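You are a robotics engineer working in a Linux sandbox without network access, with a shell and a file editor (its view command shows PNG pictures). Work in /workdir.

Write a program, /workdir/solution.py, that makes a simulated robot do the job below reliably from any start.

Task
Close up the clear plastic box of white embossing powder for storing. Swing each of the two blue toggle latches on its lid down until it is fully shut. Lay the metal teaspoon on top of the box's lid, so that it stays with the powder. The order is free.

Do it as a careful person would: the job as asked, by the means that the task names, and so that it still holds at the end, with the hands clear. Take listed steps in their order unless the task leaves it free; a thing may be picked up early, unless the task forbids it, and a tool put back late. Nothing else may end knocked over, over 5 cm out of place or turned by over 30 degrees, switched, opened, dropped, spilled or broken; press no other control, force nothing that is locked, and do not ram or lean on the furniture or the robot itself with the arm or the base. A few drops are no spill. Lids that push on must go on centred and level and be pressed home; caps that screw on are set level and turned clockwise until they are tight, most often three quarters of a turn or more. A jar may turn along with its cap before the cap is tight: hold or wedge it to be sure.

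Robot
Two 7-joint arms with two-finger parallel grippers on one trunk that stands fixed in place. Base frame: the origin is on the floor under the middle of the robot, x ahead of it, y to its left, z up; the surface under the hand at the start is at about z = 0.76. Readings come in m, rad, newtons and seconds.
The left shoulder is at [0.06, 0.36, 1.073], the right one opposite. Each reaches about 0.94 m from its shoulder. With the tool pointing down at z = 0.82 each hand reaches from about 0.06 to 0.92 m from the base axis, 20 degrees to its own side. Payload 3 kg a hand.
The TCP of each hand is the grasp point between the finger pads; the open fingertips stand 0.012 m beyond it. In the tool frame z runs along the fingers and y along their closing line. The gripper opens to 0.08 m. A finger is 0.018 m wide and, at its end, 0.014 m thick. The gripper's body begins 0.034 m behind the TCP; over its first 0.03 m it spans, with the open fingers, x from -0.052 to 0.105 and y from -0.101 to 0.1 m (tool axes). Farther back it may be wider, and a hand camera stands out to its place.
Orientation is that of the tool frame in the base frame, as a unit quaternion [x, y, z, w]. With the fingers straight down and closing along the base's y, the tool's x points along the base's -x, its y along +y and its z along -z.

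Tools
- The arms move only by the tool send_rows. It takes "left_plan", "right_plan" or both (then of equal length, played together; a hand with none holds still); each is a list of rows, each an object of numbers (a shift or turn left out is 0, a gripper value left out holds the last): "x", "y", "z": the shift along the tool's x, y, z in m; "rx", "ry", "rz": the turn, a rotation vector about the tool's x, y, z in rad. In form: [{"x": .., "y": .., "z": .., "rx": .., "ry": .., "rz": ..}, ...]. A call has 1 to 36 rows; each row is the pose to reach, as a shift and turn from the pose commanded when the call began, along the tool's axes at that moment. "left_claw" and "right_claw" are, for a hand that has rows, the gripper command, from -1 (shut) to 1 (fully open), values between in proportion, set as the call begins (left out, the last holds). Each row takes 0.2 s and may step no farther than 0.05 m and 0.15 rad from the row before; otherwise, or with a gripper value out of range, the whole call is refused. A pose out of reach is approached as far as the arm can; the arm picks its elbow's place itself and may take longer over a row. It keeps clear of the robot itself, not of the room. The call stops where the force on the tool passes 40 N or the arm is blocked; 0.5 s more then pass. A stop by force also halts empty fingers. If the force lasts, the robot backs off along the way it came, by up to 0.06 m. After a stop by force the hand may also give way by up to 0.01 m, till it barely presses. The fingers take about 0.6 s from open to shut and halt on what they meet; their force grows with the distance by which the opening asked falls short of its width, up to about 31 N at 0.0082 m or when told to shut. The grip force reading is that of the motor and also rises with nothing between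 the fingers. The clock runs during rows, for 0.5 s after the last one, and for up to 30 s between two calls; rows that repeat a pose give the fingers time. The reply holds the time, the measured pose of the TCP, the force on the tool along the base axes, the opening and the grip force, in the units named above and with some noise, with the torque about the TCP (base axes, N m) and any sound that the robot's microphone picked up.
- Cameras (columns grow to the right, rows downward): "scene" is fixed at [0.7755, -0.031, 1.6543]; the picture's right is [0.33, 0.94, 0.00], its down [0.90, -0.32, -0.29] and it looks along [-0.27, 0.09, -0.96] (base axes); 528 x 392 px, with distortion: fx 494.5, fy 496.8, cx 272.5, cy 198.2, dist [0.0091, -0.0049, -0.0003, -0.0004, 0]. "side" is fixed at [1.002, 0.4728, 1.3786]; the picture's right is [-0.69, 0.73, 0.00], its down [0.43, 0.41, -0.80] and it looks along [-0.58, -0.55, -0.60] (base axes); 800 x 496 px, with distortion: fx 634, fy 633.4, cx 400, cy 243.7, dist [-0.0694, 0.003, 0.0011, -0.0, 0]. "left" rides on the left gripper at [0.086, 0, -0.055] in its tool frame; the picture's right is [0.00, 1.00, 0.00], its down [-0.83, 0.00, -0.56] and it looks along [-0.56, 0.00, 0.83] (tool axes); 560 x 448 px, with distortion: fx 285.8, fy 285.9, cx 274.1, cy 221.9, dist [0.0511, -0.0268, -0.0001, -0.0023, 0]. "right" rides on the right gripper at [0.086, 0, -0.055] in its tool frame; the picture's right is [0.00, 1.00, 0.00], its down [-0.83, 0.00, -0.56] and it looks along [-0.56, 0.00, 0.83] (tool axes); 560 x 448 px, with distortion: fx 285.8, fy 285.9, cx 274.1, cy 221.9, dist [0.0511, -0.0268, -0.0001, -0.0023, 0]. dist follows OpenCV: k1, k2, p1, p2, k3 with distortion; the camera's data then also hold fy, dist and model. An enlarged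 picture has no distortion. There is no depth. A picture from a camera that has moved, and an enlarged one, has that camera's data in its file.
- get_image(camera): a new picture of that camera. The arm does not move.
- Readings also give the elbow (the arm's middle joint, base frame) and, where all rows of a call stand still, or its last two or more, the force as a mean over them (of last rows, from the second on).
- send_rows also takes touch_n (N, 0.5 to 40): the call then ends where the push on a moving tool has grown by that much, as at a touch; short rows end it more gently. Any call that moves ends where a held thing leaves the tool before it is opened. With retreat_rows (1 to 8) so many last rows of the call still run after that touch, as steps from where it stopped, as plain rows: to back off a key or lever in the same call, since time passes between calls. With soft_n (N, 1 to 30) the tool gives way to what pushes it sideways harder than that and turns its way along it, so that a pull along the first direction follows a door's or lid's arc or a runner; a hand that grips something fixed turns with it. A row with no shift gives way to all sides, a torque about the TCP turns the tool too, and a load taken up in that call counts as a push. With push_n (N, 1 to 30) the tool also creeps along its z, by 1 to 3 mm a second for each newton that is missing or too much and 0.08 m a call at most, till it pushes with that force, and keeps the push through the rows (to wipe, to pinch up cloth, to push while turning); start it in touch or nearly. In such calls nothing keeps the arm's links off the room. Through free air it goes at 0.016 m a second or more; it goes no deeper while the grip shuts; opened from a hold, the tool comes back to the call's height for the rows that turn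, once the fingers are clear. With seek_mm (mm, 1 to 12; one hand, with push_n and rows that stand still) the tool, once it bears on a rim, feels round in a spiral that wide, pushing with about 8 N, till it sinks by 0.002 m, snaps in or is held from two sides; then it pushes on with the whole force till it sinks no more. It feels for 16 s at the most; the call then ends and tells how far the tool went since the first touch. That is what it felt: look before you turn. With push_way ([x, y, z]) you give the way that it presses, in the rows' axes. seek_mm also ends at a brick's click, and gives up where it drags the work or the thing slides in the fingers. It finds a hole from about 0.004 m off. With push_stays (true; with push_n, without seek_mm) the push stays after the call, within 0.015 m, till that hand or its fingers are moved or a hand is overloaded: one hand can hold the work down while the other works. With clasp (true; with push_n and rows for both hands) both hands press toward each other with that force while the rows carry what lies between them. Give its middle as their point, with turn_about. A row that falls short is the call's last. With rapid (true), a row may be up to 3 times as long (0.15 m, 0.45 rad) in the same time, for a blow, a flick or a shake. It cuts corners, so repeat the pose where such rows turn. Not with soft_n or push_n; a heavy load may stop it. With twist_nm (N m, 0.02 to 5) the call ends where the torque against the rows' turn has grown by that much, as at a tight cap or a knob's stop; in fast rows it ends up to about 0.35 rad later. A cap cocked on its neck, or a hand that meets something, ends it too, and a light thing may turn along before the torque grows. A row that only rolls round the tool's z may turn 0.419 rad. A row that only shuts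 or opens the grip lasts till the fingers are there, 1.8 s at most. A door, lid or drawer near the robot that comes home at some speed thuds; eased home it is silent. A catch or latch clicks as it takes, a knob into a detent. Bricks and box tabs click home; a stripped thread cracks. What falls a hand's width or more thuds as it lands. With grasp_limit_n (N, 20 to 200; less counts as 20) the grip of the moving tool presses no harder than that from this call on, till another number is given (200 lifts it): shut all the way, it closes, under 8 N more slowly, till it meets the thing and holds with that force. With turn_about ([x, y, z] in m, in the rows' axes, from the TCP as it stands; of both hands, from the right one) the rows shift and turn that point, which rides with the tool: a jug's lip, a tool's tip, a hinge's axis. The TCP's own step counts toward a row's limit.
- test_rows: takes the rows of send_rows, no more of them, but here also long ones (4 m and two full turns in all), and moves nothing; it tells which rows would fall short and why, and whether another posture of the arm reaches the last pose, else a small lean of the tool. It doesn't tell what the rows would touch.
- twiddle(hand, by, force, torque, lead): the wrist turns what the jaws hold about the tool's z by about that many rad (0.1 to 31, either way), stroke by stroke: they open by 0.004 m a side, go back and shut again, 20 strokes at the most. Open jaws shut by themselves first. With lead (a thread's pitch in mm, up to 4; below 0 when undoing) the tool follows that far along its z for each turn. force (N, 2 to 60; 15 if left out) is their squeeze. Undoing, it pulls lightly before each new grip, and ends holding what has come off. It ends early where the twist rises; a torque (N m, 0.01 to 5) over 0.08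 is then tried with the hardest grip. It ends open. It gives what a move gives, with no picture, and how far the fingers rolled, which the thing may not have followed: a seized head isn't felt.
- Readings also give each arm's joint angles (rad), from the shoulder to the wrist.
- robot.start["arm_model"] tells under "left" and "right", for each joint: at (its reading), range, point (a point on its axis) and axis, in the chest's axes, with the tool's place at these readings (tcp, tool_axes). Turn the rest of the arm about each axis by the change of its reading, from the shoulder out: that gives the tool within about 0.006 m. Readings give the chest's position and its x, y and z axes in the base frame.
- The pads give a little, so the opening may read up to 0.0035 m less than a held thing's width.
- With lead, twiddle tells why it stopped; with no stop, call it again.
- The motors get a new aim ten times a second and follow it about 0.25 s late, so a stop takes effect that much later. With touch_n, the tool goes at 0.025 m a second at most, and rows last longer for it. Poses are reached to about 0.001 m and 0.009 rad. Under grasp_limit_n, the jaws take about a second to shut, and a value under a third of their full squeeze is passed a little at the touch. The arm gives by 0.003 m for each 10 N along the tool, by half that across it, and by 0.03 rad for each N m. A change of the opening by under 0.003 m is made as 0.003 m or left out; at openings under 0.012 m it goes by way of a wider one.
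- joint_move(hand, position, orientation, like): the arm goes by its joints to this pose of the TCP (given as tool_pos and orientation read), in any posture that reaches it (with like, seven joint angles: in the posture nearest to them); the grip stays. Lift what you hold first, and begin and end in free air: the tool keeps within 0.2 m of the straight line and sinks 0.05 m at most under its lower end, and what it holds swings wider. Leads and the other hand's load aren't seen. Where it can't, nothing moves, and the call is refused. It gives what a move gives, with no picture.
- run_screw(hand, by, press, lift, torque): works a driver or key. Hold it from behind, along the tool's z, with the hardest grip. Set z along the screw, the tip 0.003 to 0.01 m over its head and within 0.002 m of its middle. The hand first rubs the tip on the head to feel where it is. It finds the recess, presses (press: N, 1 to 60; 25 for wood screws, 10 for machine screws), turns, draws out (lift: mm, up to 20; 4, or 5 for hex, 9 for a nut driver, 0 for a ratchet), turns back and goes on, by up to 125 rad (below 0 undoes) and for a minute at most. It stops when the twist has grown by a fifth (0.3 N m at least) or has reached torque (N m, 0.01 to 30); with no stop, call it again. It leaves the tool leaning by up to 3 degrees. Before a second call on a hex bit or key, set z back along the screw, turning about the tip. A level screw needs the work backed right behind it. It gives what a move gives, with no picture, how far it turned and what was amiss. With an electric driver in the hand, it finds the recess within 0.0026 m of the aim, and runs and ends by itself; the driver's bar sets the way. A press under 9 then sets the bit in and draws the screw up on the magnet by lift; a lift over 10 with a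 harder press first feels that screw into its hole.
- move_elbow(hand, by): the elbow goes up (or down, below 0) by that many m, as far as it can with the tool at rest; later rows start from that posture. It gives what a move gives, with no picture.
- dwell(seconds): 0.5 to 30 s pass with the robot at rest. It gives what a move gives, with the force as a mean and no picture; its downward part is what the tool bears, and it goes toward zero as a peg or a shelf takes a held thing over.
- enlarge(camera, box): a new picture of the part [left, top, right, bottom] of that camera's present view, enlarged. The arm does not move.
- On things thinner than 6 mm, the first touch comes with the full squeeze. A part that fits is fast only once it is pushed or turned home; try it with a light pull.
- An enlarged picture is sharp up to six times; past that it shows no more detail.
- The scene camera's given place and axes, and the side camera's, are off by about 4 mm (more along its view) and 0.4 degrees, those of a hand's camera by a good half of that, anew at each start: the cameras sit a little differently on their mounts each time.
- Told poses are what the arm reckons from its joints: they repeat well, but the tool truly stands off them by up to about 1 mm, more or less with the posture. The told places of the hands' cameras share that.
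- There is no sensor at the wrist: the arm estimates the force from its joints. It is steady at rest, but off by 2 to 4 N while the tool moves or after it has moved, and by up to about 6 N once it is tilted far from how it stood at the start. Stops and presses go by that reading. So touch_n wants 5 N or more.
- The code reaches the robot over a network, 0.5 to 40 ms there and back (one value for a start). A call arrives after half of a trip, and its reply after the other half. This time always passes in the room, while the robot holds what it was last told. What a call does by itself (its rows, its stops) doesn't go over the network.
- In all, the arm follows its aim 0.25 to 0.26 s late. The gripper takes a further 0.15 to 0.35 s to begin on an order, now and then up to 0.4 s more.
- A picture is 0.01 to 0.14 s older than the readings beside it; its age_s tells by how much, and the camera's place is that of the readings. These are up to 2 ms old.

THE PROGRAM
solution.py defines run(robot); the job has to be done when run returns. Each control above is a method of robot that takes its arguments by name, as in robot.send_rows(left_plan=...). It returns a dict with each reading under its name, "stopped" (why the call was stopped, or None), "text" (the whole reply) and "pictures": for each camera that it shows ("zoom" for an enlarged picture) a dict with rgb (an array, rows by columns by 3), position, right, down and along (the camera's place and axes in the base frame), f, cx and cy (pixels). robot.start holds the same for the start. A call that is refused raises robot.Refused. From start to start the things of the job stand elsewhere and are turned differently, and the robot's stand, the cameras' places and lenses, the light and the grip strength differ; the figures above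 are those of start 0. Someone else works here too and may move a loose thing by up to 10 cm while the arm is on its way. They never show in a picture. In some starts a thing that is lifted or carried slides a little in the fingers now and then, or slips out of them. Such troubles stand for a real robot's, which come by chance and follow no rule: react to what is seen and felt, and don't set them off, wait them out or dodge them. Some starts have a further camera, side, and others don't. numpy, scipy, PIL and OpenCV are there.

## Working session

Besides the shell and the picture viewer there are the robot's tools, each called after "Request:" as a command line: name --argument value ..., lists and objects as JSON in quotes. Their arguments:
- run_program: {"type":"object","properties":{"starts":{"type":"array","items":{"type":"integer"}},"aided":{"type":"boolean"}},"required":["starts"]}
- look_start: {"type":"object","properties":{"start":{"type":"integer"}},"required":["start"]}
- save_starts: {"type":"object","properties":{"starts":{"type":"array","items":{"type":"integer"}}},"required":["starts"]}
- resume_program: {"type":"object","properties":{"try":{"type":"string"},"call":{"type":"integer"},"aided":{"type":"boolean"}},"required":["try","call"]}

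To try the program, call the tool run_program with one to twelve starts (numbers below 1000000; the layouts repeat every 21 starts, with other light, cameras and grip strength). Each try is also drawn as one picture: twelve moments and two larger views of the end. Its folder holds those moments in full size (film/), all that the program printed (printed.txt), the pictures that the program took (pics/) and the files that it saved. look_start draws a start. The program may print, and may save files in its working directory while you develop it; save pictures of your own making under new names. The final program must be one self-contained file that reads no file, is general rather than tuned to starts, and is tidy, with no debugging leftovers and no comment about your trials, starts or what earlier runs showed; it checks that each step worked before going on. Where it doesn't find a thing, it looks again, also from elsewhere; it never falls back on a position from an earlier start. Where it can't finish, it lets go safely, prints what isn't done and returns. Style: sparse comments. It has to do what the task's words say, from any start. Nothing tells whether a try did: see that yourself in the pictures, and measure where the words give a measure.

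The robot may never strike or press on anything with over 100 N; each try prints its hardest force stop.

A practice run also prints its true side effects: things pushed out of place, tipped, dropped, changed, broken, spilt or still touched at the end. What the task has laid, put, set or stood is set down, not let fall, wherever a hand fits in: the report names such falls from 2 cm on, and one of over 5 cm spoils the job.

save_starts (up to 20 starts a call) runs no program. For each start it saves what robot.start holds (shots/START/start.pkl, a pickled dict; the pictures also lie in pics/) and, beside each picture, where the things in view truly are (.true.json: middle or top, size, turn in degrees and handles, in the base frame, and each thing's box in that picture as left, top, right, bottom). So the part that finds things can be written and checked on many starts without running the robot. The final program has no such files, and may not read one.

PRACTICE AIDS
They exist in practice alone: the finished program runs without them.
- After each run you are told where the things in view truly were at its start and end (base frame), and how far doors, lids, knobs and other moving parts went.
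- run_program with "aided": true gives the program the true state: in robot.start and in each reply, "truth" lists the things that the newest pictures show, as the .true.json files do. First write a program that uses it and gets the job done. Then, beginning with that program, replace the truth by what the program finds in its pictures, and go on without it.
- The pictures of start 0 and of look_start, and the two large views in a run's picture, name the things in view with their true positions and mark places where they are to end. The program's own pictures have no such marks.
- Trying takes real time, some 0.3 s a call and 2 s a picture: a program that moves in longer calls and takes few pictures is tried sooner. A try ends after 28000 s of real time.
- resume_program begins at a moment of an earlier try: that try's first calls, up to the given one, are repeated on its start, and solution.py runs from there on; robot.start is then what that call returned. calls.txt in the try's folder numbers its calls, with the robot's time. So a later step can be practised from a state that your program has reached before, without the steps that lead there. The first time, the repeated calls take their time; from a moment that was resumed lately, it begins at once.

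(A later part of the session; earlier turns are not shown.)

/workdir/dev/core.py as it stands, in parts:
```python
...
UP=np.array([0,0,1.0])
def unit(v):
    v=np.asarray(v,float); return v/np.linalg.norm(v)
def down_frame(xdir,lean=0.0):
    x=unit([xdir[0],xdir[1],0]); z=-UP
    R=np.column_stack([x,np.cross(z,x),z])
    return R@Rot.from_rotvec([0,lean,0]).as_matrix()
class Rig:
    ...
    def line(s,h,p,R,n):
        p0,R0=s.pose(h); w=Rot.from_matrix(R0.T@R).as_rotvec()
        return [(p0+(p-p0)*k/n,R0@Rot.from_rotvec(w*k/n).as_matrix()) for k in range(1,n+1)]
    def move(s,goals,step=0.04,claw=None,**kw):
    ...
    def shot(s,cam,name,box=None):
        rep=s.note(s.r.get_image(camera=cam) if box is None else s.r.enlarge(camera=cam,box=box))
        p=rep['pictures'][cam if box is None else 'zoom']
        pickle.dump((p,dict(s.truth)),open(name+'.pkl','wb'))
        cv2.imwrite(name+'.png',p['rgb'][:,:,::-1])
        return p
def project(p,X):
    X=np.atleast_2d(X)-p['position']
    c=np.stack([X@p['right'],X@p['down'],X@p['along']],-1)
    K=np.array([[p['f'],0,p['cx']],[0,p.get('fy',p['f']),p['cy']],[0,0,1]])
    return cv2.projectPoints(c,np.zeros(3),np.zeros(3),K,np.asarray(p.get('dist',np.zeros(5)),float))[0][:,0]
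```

```bash
cd /workdir; ls runs/003_start0 runs/003_start0/*/; cat runs/003_start0/printed.txt | head -40; cat runs/003_start0/calls.txt | cut -c1-200; cd runs/003_start0; python3 - <<'E'
import cv2,numpy as np,glob
fs=[glob.glob(f'**/{n}.png',recursive=True)[0] for n in ['a_full','a','b','c','d','e']]
ims=[cv2.resize(cv2.imread(f),(560,448)) for f in fs]
cv2.imwrite('/workdir/dev/v.png',np.vstack([np.hstack(ims[:3]),np.hstack(ims[3:])]))
E
```

```text
runs/003_start0:
a.pkl
a.png
a_full.pkl
a_full.png
b.pkl
b.png
b_full.pkl
b_full.png
c.pkl
c.png
c_full.pkl
c_full.png
calls.txt
d.pkl
d.png
d_full.pkl
d_full.png
e.pkl
e.png
e_full.pkl
e_full.png
film
film.png
pics
printed.txt
solution.py

runs/003_start0/film/:
00_0s.png
01_0s.png
02_5s.png
03_5s.png
04_11s.png
05_11s.png
06_17s.png
07_17s.png
08_22s.png
09_22s.png
10_22s.png
11_22s.png

runs/003_start0/pics/:
000_left.json
000_left.png
000_right.json
000_right.png
000_scene.json
000_scene.png
000_side.json
000_side.png
002_left.json
002_left.png
003_zoom.json
003_zoom.png
005_left.json
005_left.png
006_zoom.json
006_zoom.png
012_left.json
012_left.png
013_zoom.json
013_zoom.png
016_right.json
016_right.png
017_zoom.json
017_zoom.png
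021_right.json
021_right.png
022_zoom.json
022_zoom.png
<class 'list'> [{'name': 'right powder box latch', 'centre': [0.724, -0.019, 0.821], 'handles': [[0.727, -0.026, 0.826]], 'moves': 'turns', 'axis': [-0.89, -0.45, 0.0], 'pivot': [0.721, -0.014, 0.818], 'now': 100.0, 'shut_open': [0.0, 100.0]}, {'name': 'left powder box latch', 'centre': [0.637, 0.153, 0.821], 'han
move None {'left': ([-0.0001, -0.0001, 0.0006], [-0.1, 0.1, 2.3])}
clock: 2.1
left_tool_pos: [0.6264, 0.1747, 0.8886]
left_orientation: [0.525, 0.851, 0.0, 0.0]
left_ft_force: [-0.1, 0.1, 2.3]
left_ft_torque: [-0.05, 0.07, -0.12]
left_grip_width: 0.08
left_grasp_force: 0.2
left_joint angles: [0.152, 0.394, 0.169, 2.046, -0.099, 0.71, -0.721]
left_elbow: [0.252, 0.317, 1.3341]
right_tool_pos: [0.5939, -0.2087, 1.0384]
right_orientation: [0.0, 1.0, 0.0, 0.0]
right_ft_force: [-0.7, -0.3, 0.4]
right_ft_torque: [-0.12, 0.03, 0.05]
right_grip_width: 0.08
right_grasp_force: 0.2
right_joint angles: [0.19, 0.054, 0.087, 2.089, -0.007, 0.998, 0.281]
right_elbow: [0.1558, -0.3338, 1.3838]
left joints allow a turn about the tool's z of: [3.491, -3.491]
chest position: [-0.0002, 0.0, 1.073]
chest axes: [[1.0, 0.0, 0.0001], [0.0, 1.0, 0.0], [-0.0001, 0.0, 1.0]]
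dict_keys(['stopped', 'text', 'clock', 'left_tool_pos', 'left_orientation', 'left_ft_force', 'left_ft_torque', 'left_grip_width', 'left_grasp_force', 'left_joint angles', 'left_elbow', 'right_tool_pos', 'right_orientation', 'right_ft_force', 'right_ft_torque', 'right_grip_width', 'right_grasp_force', 'right_joint angles', 'right_elbow', "left joints allow a turn about the tool's z of", 'chest position', 'chest axes', 'truth', 'pictures']) dict_keys([])
{'position': array([0.5885, 0.2514, 0.9436]), 'right': array([0.8927, 0.4507, 0.0012]), 'down': array([ 0.3721, -0.7384,  0.5625]), 'along': array([ 0.2544, -0.5017, -0.8268]), 'f': 801.0, 'cx': 285.0, 'cy': 106.0, 'age_s': 0.016, 'rgb': (445, 560, 3)}
move None {'left': ([-0.0006, 0.0005, -0.0003], [-1.9, -0.1, 0.7])}
{'position': array([0.5715, 0.2843, 0.8446]), 'right': array([8.919e-01, 4.523e-01, 7.000e-04]), 'down': array([ 0.1642, -0.3252,  0.9312]), 'along': array([ 0.4214, -0.8304, -0.3644]), 'f': 618.8, 'cx': 281.4, 'cy': 101.2, 'age_s': 0.014, 'rgb': (445, 560, 3)}
move None {'left': ([0.0002, -0.0004, 0.0005], [-0.3, -0.8, -0.5])}
move None {'left': ([0.0003, -0.0002, 0.0], [0.0, -1.5, 1.9])}
move None {'left': ([0.0002, -0.0003, -0.0002], [0.1, -0.4, 0.6])}
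{'position': array([0.4558, 0.0676, 0.835 ]), 'right': array([-4.552e-01,  8.904e-01, -5.000e-04]), 'down': array([0.3244, 0.1665, 0.9312]), 'along': array([ 0.8291,  0.4237, -0.3646]), 'f': 1709.8, 'cx': 417.0, 'cy': -244.3, 'age_s': 0.02, 'rgb': (445, 560, 3)}
move None {'left': ([-0.0001, -0.0004, 0.0001], [-0.1, -1.0, -0.6])}
move None {'right': ([-0.0004, -0.0005, -0.0009], [-0.9, -0.8, 0.4])}
{'position': array([ 0.2648, -0.0781,  0.9709]), 'right': array([ 2.0e-04,  1.0e+00, -1.8e-03]), 'down': array([0.8248, 0.0009, 0.5654]), 'along': array([ 0.5654, -0.0016, -0.8248]), 'f': 670.2, 'cx': 274.7, 'cy': 358.5, 'age_s': 0.045, 'rgb': (445, 560, 3)}
move None {'right': ([0.0008, 0.0001, 0.0007], [-1.6, -0.4, -0.2])}
move None {'right': ([-0.0002, 0.0001, 0.0], [-1.1, 0.8, -0.1])}
{'position': array([ 0.2831, -0.2463,  0.8039]), 'right': array([-0.9284,  0.3715, -0.    ]), 'down': array([0.1356, 0.3389, 0.9309]), 'along': array([ 0.3459,  0.8643, -0.3651]), 'f': 536.5, 'cx': 280.9, 'cy': 130.7, 'age_s': 0.019, 'rgb': (445, 560, 3)}
move None {'right': ([-0.0001, -0.0004, -0.0003], [-1.0, 0.3, -1.0])}
1 2.1 s send_rows
2 2.1 s get_image
3 2.2 s enlarge
4 3.7 s send_rows
5 3.7 s get_image
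6 3.7 s enlarge
7 5.4 s send_rows
8 8.5 s send_rows
9 10.5 s send_rows
10 10.5 s get_image
11 10.5 s enlarge
12 12.3 s send_rows
13 14.4 s send_rows
14 14.4 s get_image
15 14.4 s enlarge
16 16.7 s send_rows
17 18.9 s send_rows
18 18.9 s get_image
19 18.9 s enlarge
20 22.2 s send_rows
```

View /workdir/dev/v.png

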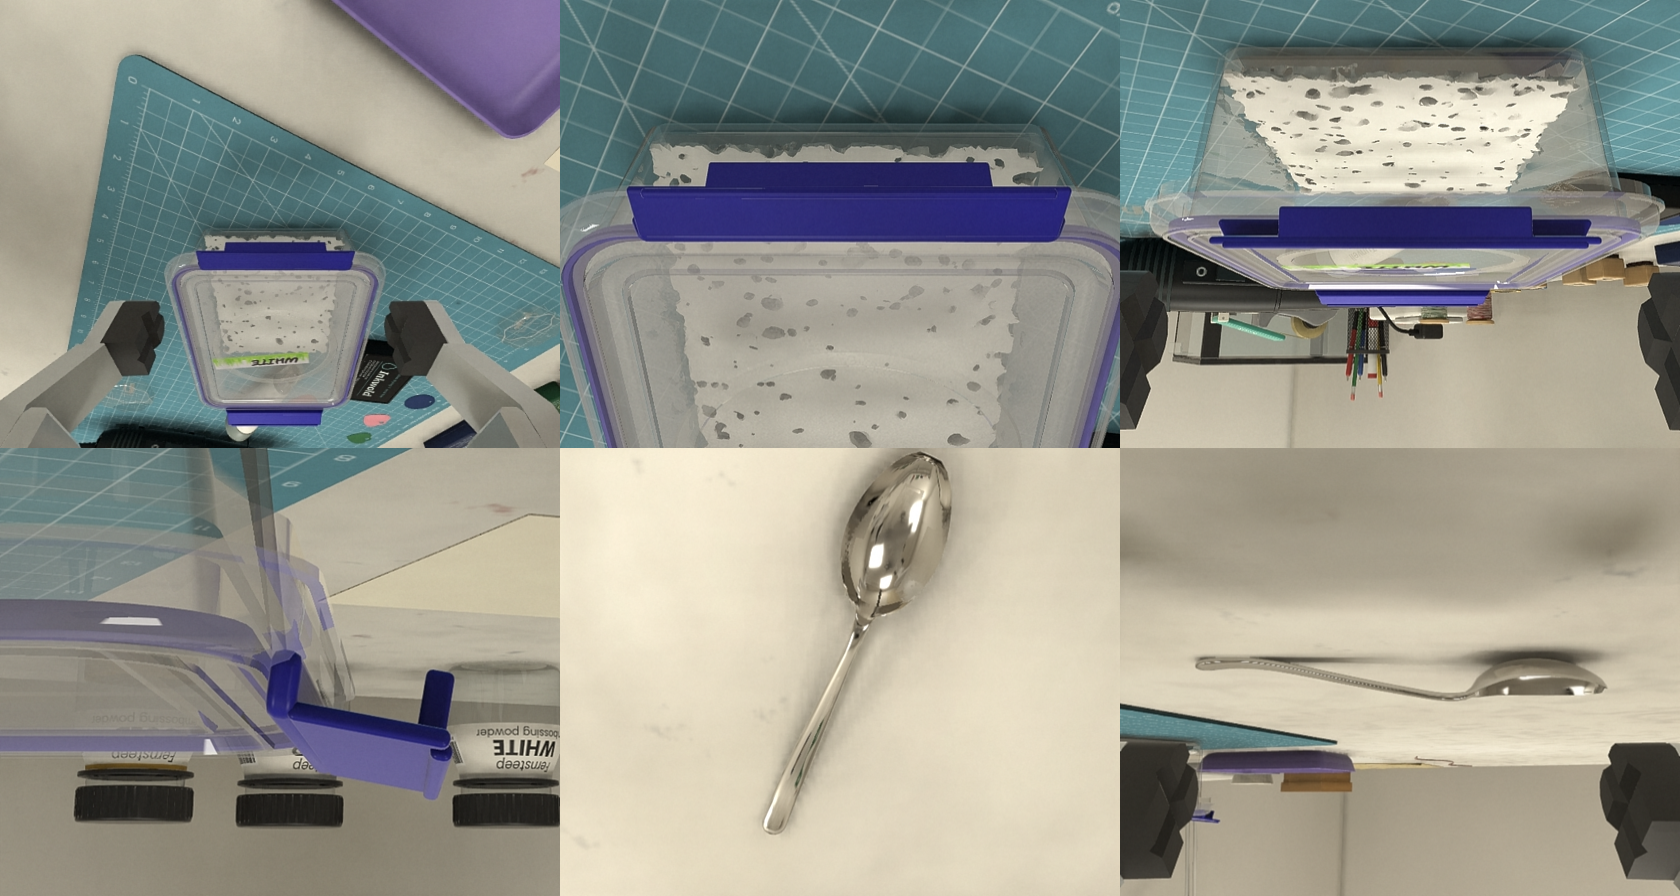

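View /workdir/runs/003_start0/film.png

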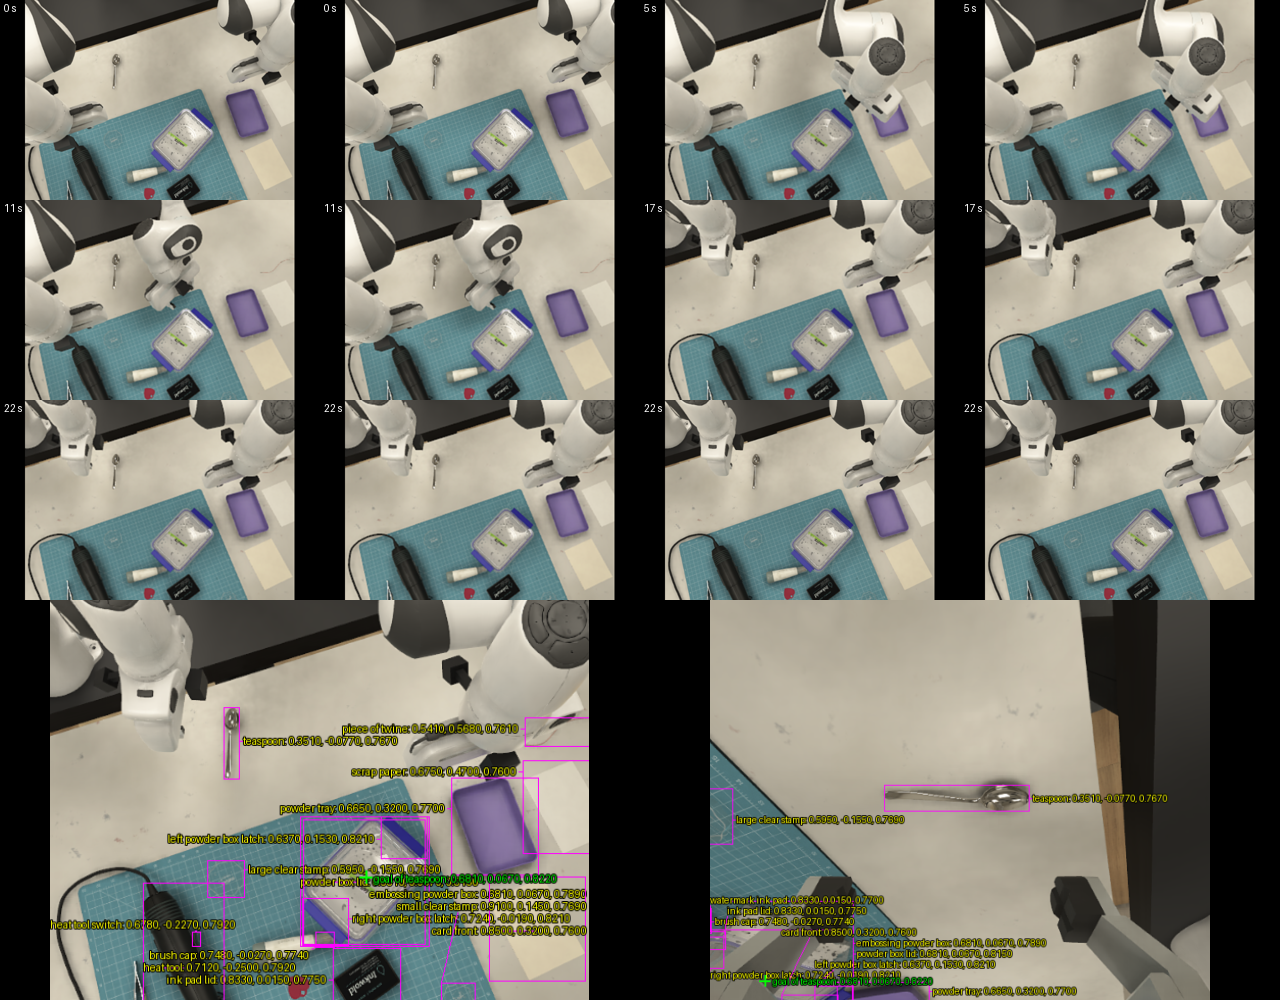

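```bash
cd /workdir; cat > dev/rect.py <<'E'
import sys; sys.path.insert(0,'/workdir/dev')
from core import *
def plane_view(p,o,a,b,ra,rb,res,grid=0.005):
    A,B=np.meshgrid(np.arange(ra[0],ra[1],res),np.arange(rb[1],rb[0],-res))
    X=o+A[...,None]*a+B[...,None]*b
    q=project(p,X.reshape(-1,3)).reshape(*A.shape,2).astype(np.float32)
    im=cv2.remap(np.ascontiguousarray(p['rgb'][:,:,::-1]),q[...,0],q[...,1],cv2.INTER_CUBIC)
    if grid:
        ov=im.copy()
        for k in range(int(np.ceil(ra[0]/grid)),int(ra[1]/grid)+1):
            x=int(round((k*grid-ra[0])/res)); cv2.line(ov,(x,0),(x,im.shape[0]),(0,0,255) if k==0 else (0,255,255),1); cv2.putText(ov,str(round(k*grid*1000)),(x+2,12),0,0.4,(0,0,0),1)
        for k in range(int(np.ceil(rb[0]/grid)),int(rb[1]/grid)+1):
            y=int(round((rb[1]-k*grid)/res)); cv2.line(ov,(0,y),(im.shape[1],y),(0,0,255) if k==0 else (0,255,255),1); cv2.putText(ov,str(round(k*grid*1000)),(2,y-2),0,0.4,(0,0,0),1)
        im=cv2.addWeighted(im,0.5,ov,0.5,0)
    return im
E
python3 - <<'E'
import sys; sys.path.insert(0,'/workdir/dev')
from rect import *
d='runs/003_start0/'
p,T=pickle.load(open(d+'c.pkl','rb'))
c=np.array(T['powder box lid']['centre']); piv=np.array(T['left powder box latch']['pivot'])
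u=unit((piv-c)*[1,1,0]); v=np.cross(UP,u)
a=plane_view(p,piv+v*0.04,u,UP,(-0.015,0.025),(-0.015,0.015),0.00005)
p,T=pickle.load(open(d+'a.pkl','rb'))
b=plane_view(p,piv+UP*0.006,v,u,(-0.08,0.08),(-0.05,0.04),0.0002,0.01)
p,T=pickle.load(open(d+'e.pkl','rb'))
sp=np.array(T['teaspoon']['centre']); ax=np.radians(T['teaspoon']['yaw']); aa=np.array([np.cos(ax),np.sin(ax),0]); n=np.cross(UP,aa)
e=plane_view(p,sp*[1,1,0]+UP*0.76,aa,UP,(-0.08,0.08),(-0.01,0.03),0.0002,0.005)
p,T=pickle.load(open(d+'d.pkl','rb'))
f=plane_view(p,sp*[1,1,0]+UP*0.772,aa,n,(-0.08,0.08),(-0.025,0.025),0.0002,0.005)
cv2.imwrite('dev/v.png',np.vstack([x[:,:800] for x in (a,b,e,f)]))
E
```

```text
(no output)
```

View /workdir/dev/v.png

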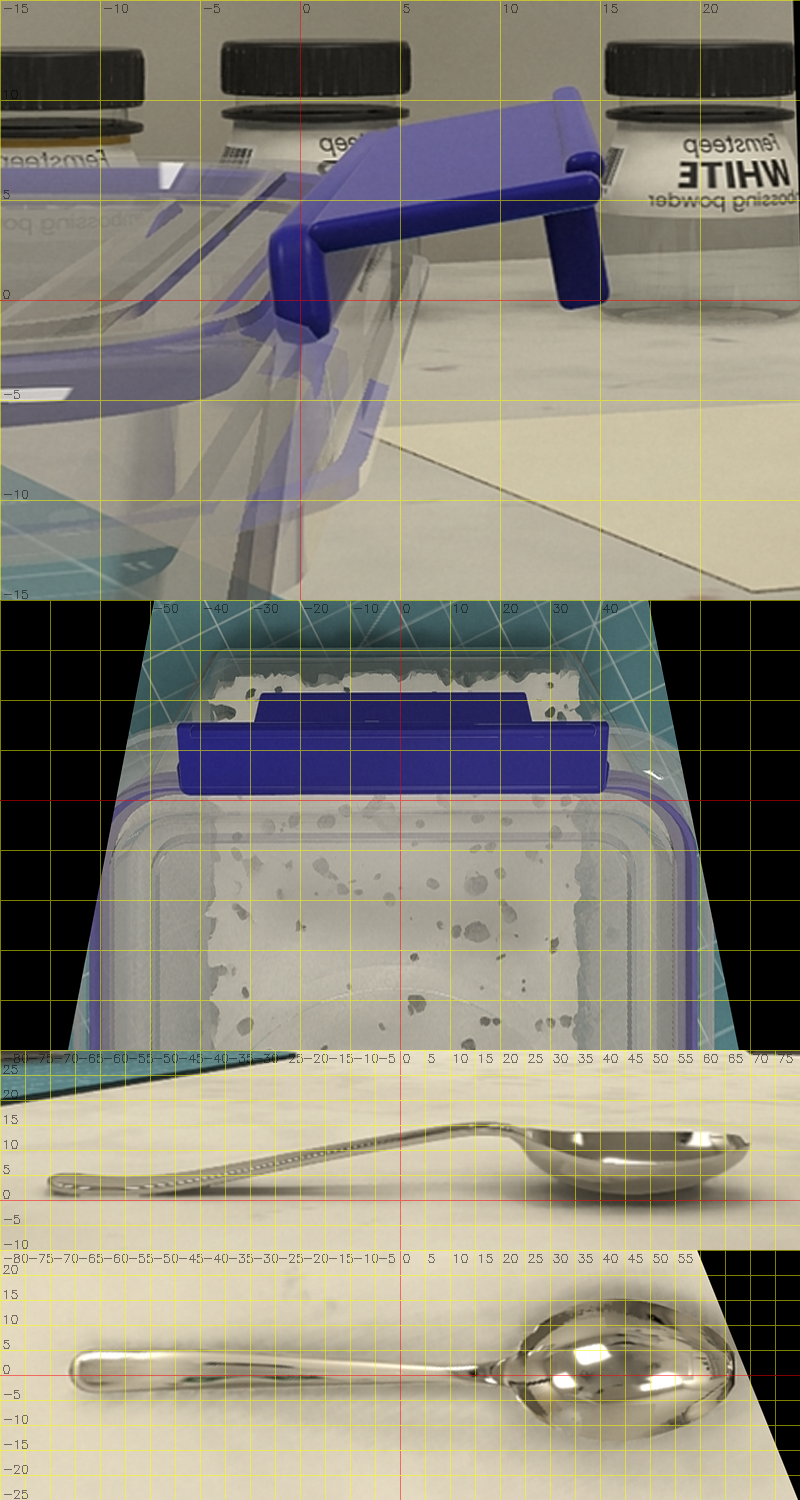

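```bash
cd /workdir; cat dev/core.py > solution.py; cat >> solution.py <<'E'
def run(robot):
    g=Rig(robot)
    T=g.truth
    pl=np.array(T['left powder box latch']['pivot']); pr=np.array(T['right powder box latch']['pivot'])
    u=unit((pl-pr)*[1,1,0]); v=np.cross(UP,u)
    P={'left':(pl,u),'right':(pr,-u)}
    def at(d,h): return {k:(p+o*(d+0.009)+UP*(h+0.012),down_frame(o)) for k,(p,o) in P.items()}
    g.move(at(0.03,0.12))
    g.shot('left','l0'); g.shot('right','r0')
    g.move(at(0.010,0.02),claw=-0.3)
    g.move(at(0.010,0.012))
    g.shot('left','l1'); g.shot('right','r1')
    for i,(d,h) in enumerate([(10,6),(10,2),(10,-3),(10,-8),(10,-13),(10,-19),(8,-19),(6,-19),(5,-19),(4,-19),(3,-19),(2,-19)]):
        rep=g.move(at(d/1000,h/1000),step=0.002)
        s=[l for l in rep['text'].split('\n') if 'sound' in l or 'click' in l]
        g.shot('side',f's{i}',[220,290,450,460])
        print(d,h,s,[(k[:5],T[k].get('now'),T[k]['centre'],T[k].get('tilt')) for k in T if 'powder box' in k])
        if max(np.linalg.norm(rep[k+'_ft_force']) for k in P)>25: break
    print(rep['text'])
    g.shot('left','l2'); g.shot('right','r2')
    g.move(at(0.02,-0.019),step=0.005)
    g.move(at(0.04,0.05),claw=1)
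    g.shot('left','l3'); g.shot('right','r3')
E
```

```text
(no output)
```

Request:
run_program --starts '[0]' --aided true

```text
start 0: the program ran to its end; ended at 21 s after 37 calls; force stops 0; side effects: none; picture: runs/004_start0/film.png
truly, at the start (base frame, m): right powder box latch middle [0.724, -0.019, 0.821], turned to 100.0 degrees (shut 0.0, open 100.0); left powder box latch middle [0.637, 0.153, 0.821], turned to 100.0 degrees (shut 0.0, open 100.0); teaspoon middle [0.351, -0.077, 0.767], turned 158.0 degrees; powder box lid middle [0.681, 0.067, 0.815], turned -63.0 degrees; powder tray middle [0.665, 0.32, 0.77], turned -4.0 degrees; heat tool switch middle [0.678, -0.227, 0.792], turned to -0.0 degrees (shut 0.0, open -22.0); scrap paper middle [0.675, 0.47, 0.76], its own corners [[0.598, 0.518, 0.76], [0.604, 0.414, 0.76], [0.752, 0.421, 0.76], [0.746, 0.526, 0.76]], 100% lying open; heat tool middle [0.712, -0.25, 0.792], turned 10.0 degrees; large clear stamp middle [0.595, -0.155, 0.769], turned -82.0 degrees; anti-static powder brush middle [0.742, -0.081, 0.778], turned 13.0 degrees; piece of twine middle [0.541, 0.568, 0.761]; wire stand middle [0.777, -0.239, 0.773], turned to -0.0 degrees (shut 0.0, open 62.0); embossing powder box middle [0.681, 0.067, 0.789], turned -63.0 degrees; card front middle [0.85, 0.32, 0.76], turned -86.0 degrees; cross-lock tweezers middle [0.757, -0.341, 0.77], turned -6.0 degrees; craft mat middle [0.75, -0.1, 0.761], turned -90.0 degrees
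truly, at the end (base frame, m): right powder box latch middle [0.721, -0.015, 0.811], turned to -0.0 degrees (shut 0.0, open 100.0); left powder box latch middle [0.638, 0.151, 0.811], turned to 0.0 degrees (shut 0.0, open 100.0); teaspoon middle [0.351, -0.077, 0.767], turned 158.0 degrees; powder box lid middle [0.679, 0.068, 0.815], turned -63.0 degrees; anti-static powder brush middle [0.742, -0.081, 0.778], turned 13.0 degrees; brush cap middle [0.748, -0.027, 0.774], turned 13.0 degrees; craft mat middle [0.75, -0.1, 0.761], turned -90.0 degrees; heart tag middle [0.803, -0.094, 0.763], turned -69.0 degrees; ink pad lid middle [0.833, 0.015, 0.775], turned -76.0 degrees; watermark ink pad middle [0.833, 0.015, 0.77], turned -76.0 degrees; embossing powder box middle [0.679, 0.068, 0.789], turned -63.0 degrees; powder tray middle [0.665, 0.32, 0.77], turned -4.0 degrees; heat tool switch middle [0.678, -0.227, 0.792], turned to -0.0 degrees (shut 0.0, open -22.0); large clear stamp middle [0.595, -0.155, 0.769], turned -82.0 degrees; heart tag middle [0.916, -0.091, 0.763], turned -104.0 degrees; wire stand middle [0.777, -0.239, 0.773], turned to -0.0 degrees (shut 0.0, open 62.0)
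truly, parts that move: right powder box latch turns from 0 (shut) to 100 (open) degrees: 100 at the start, -0 to 100 on the way, -0 at the end; left powder box latch turns from 0 (shut) to 100 (open) degrees: 100 at the start, 0 to 100 on the way, 0 at the end; heat tool switch turns from 0 (shut) to -22 (open) degrees: -0 at the start, -0 to -0 on the way, -0 at the end; wire stand turns from 0 (shut) to 62 (open) degrees: -0 at the start, -0 to -0 on the way, -0 at the end
'left ', 0.0, [0.639, 0.15, 0.811], None), ('powde', None, [0.681, 0.067, 0.815], 0), ('embos', None, [0.681, 0.067, 0.789], 0)]
move None {'left': ([-0.0007, 0.0005, -0.0002], [-1.3, 0.9, 0.9]), 'right': ([0.0, -0.0003, -0.0005], [1.1, -1.6, 0.1])}
5 -19 [] [('right', -0.0, [0.722, -0.016, 0.811], None), ('left ', -0.0, [0.639, 0.15, 0.811], None), ('powde', None, [0.68, 0.067, 0.815], 0), ('embos', None, [0.68, 0.067, 0.789], 0)]
move None {'left': ([-0.0003, 0.0011, -0.0001], [-3.9, 2.8, 1.7]), 'right': ([0.0009, -0.002, -0.0004], [2.7, -3.5, 0.3])}
4 -19 [] [('right', -0.0, [0.722, -0.017, 0.811], None), ('left ', -0.0, [0.64, 0.15, 0.811], None), ('powde', None, [0.681, 0.066, 0.815], 0), ('embos', None, [0.681, 0.066, 0.789], 0)]
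move None {'left': ([-0.0006, 0.0019, -0.0002], [-4.8, 7.2, 2.4]), 'right': ([0.0019, -0.0026, 0.0008], [4.8, -9.0, -1.0])}
3 -19 [] [('right', -0.0, [0.723, -0.016, 0.812], None), ('left ', -0.0, [0.64, 0.149, 0.811], None), ('powde', None, [0.681, 0.067, 0.815], 0), ('embos', None, [0.681, 0.066, 0.789], 0)]
move None {'left': ([-0.0007, 0.0025, -0.0001], [-9.6, 13.1, 3.4]), 'right': ([0.0019, -0.0039, 0.0], [7.7, -15.8, -1.8])}
2 -19 [] [('right', -0.0, [0.722, -0.017, 0.811], None), ('left ', -0.0, [0.64, 0.149, 0.811], None), ('powde', None, [0.681, 0.066, 0.815], 0), ('embos', None, [0.681, 0.066, 0.789], 0)]
clock: 18.4
left_tool_pos: [0.6344, 0.1603, 0.8109]
left_orientation: [0.524, 0.852, 0.003, -0.002]
left_ft_force: [-9.6, 13.1, 3.4]
left_ft_torque: [0.2, -0.07, -0.49]
left_grip_width: 0.0276
left_grasp_force: 0.1
left_joint angles: [0.209, 0.579, 0.126, 1.983, -0.133, 0.59, -0.677]
left_elbow: [0.2938, 0.2999, 1.2928]
right_tool_pos: [0.7278, -0.0277, 0.811]
right_orientation: [0.849, -0.528, 0.002, 0.003]
right_ft_force: [7.7, -15.8, -1.8]
right_ft_torque: [-0.09, 0.07, 0.04]
right_grip_width: 0.028
right_grasp_force: 0.1
right_joint angles: [0.255, 0.979, 0.295, 1.274, -0.312, 0.935, -1.415]
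right_elbow: [0.3502, -0.2599, 1.1839]
left joints allow a turn about the tool's z of: [3.491, -2.793]
right joints allow a turn about the tool's z of: [3.84, -2.443]
chest position: [-0.0001, 0.0, 1.073]
chest axes: [[1.0, -0.0001, 0.0], [0.0001, 1.0, 0.0], [0.0, 0.0, 1.0]]
move None {'left': ([0.0021, -0.0061, -0.0001], [-0.1, -3.2, 2.0]), 'right': ([-0.0048, 0.0094, -0.0002], [-0.4, 0.0, 1.3])}
move None {'left': ([-0.0006, 0.0005, -0.0002], [-0.6, -1.4, 0.5]), 'right': ([0.0004, -0.0004, -0.0004], [-0.2, -0.2, -0.3])}
```

```bash
cd /workdir/runs/004_start0; cat printed.txt | cut -c1-260 | head -34; python3 - <<'E'
import cv2,numpy as np,glob
fs=['l0','r0','l1','r1','l2','r2','l3','r3','s0','s3','s5','s8']
ims=[cv2.resize(cv2.imread(f+'.png'),(560,448)) for f in fs]
cv2.imwrite('/workdir/dev/v.png',np.vstack([np.hstack(ims[i:i+3]) for i in range(0,12,3)]))
E
```

```text
move None {'left': ([-0.0003, -0.0004, 0.0001], [-1.3, 1.5, 0.2]), 'right': ([0.0002, -0.0002, -0.0003], [-0.2, -0.8, -0.9])}
move None {'left': ([0.0002, 0.0004, 0.0002], [-0.5, 0.3, 0.2]), 'right': ([0.0006, 0.0001, 0.0001], [-1.3, -0.8, 0.2])}
move None {'left': ([-0.0, 0.0003, 0.0005], [-0.6, -0.7, 0.7]), 'right': ([-0.0001, -0.0, 0.0007], [-0.8, -0.7, -0.7])}
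move None {'left': ([-0.0002, -0.0006, -0.0004], [-0.3, -0.9, 1.4]), 'right': ([-0.0008, 0.0006, -0.0006], [0.5, 0.2, 0.0])}
10 6 [] [('right', 83.9, [0.724, -0.02, 0.82], None), ('left ', 88.6, [0.637, 0.154, 0.82], None), ('powde', None, [0.681, 0.067, 0.815], 0), ('embos', None, [0.681, 0.067, 0.789], 0)]
move None {'left': ([-0.0001, 0.0002, -0.0001], [-0.2, -1.0, 1.8]), 'right': ([0.0003, -0.0009, 0.0001], [-0.2, -0.2, -0.8])}
10 2 [] [('right', 75.4, [0.724, -0.02, 0.818], None), ('left ', 72.5, [0.637, 0.154, 0.818], None), ('powde', None, [0.681, 0.067, 0.815], 0), ('embos', None, [0.681, 0.067, 0.789], 0)]
move None {'left': ([-0.0001, 0.0002, 0.0003], [0.2, -1.2, 1.4]), 'right': ([-0.0001, 0.0007, -0.0001], [-0.8, -0.8, -0.6])}
10 -3 [] [('right', 43.8, [0.724, -0.019, 0.814], None), ('left ', 45.6, [0.637, 0.154, 0.815], None), ('powde', None, [0.681, 0.067, 0.815], 0), ('embos', None, [0.681, 0.067, 0.789], 0)]
move None {'left': ([0.0008, -0.0001, -0.0002], [0.0, -1.5, 1.2]), 'right': ([0.0005, 0.0001, -0.0001], [-0.4, -0.1, -0.1])}
10 -8 [] [('right', 31.1, [0.724, -0.019, 0.813], None), ('left ', 25.9, [0.638, 0.152, 0.813], None), ('powde', None, [0.681, 0.067, 0.815], 0), ('embos', None, [0.681, 0.067, 0.789], 0)]
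move None {'left': ([-0.0006, -0.0003, -0.0003], [-0.4, -1.6, 1.3]), 'right': ([0.0001, -0.0004, -0.0003], [0.1, -0.3, -0.2])}
10 -13 ['heard: click, click'] [('right', -0.0, [0.722, -0.016, 0.811], None), ('left ', 0.0, [0.639, 0.15, 0.811], None), ('powde', None, [0.681, 0.067, 0.815], 0), ('embos', None, [0.681, 0.067, 0.789], 0)]
move None {'left': ([0.0005, 0.0002, -0.0003], [-0.8, -1.9, 1.3]), 'right': ([-0.0002, 0.0002, -0.0003], [-1.0, -0.2, -0.2])}
10 -19 [] [('right', -0.0, [0.722, -0.016, 0.811], None), ('left ', 0.0, [0.639, 0.15, 0.811], None), ('powde', None, [0.681, 0.067, 0.815], 0), ('embos', None, [0.681, 0.067, 0.789], 0)]
move None {'left': ([0.0, 0.0001, 0.001], [-0.9, -1.2, 0.4]), 'right': ([-0.0002, 0.0, 0.0008], [-0.1, 0.2, 0.6])}
8 -19 [] [('right', -0.0, [0.722, -0.016, 0.811], None), ('left ', 0.0, [0.639, 0.15, 0.811], None), ('powde', None, [0.681, 0.067, 0.815], 0), ('embos', None, [0.681, 0.067, 0.789], 0)]
move None {'left': ([0.0003, 0.0002, -0.0002], [-1.5, -1.1, 0.9]), 'right': ([-0.0, 0.0, 0.0003], [-0.2, 0.0, -1.0])}
6 -19 [] [('right', -0.0, [0.722, -0.016, 0.811], None), ('left ', 0.0, [0.639, 0.15, 0.811], None), ('powde', None, [0.681, 0.067, 0.815], 0), ('embos', None, [0.681, 0.067, 0.789], 0)]
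move None {'left': ([-0.0007, 0.0005, -0.0002], [-1.3, 0.9, 0.9]), 'right': ([0.0, -0.0003, -0.0005], [1.1, -1.6, 0.1])}
5 -19 [] [('right', -0.0, [0.722, -0.016, 0.811], None), ('left ', -0.0, [0.639, 0.15, 0.811], None), ('powde', None, [0.68, 0.067, 0.815], 0), ('embos', None, [0.68, 0.067, 0.789], 0)]
move None {'left': ([-0.0003, 0.0011, -0.0001], [-3.9, 2.8, 1.7]), 'right': ([0.0009, -0.002, -0.0004], [2.7, -3.5, 0.3])}
4 -19 [] [('right', -0.0, [0.722, -0.017, 0.811], None), ('left ', -0.0, [0.64, 0.15, 0.811], None), ('powde', None, [0.681, 0.066, 0.815], 0), ('embos', None, [0.681, 0.066, 0.789], 0)]
move None {'left': ([-0.0006, 0.0019, -0.0002], [-4.8, 7.2, 2.4]), 'right': ([0.0019, -0.0026, 0.0008], [4.8, -9.0, -1.0])}
3 -19 [] [('right', -0.0, [0.723, -0.016, 0.812], None), ('left ', -0.0, [0.64, 0.149, 0.811], None), ('powde', None, [0.681, 0.067, 0.815], 0), ('embos', None, [0.681, 0.066, 0.789], 0)]
move None {'left': ([-0.0007, 0.0025, -0.0001], [-9.6, 13.1, 3.4]), 'right': ([0.0019, -0.0039, 0.0], [7.7, -15.8, -1.8])}
2 -19 [] [('right', -0.0, [0.722, -0.017, 0.811], None), ('left ', -0.0, [0.64, 0.149, 0.811], None), ('powde', None, [0.681, 0.066, 0.815], 0), ('embos', None, [0.681, 0.066, 0.789], 0)]
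clock: 18.4
left_tool_pos: [0.6344, 0.1603, 0.8109]
left_orientation: [0.524, 0.852, 0.003, -0.002]
left_ft_force: [-9.6, 13.1, 3.4]
left_ft_torque: [0.2, -0.07, -0.49]
left_grip_width: 0.0276
left_grasp_force: 0.1
```

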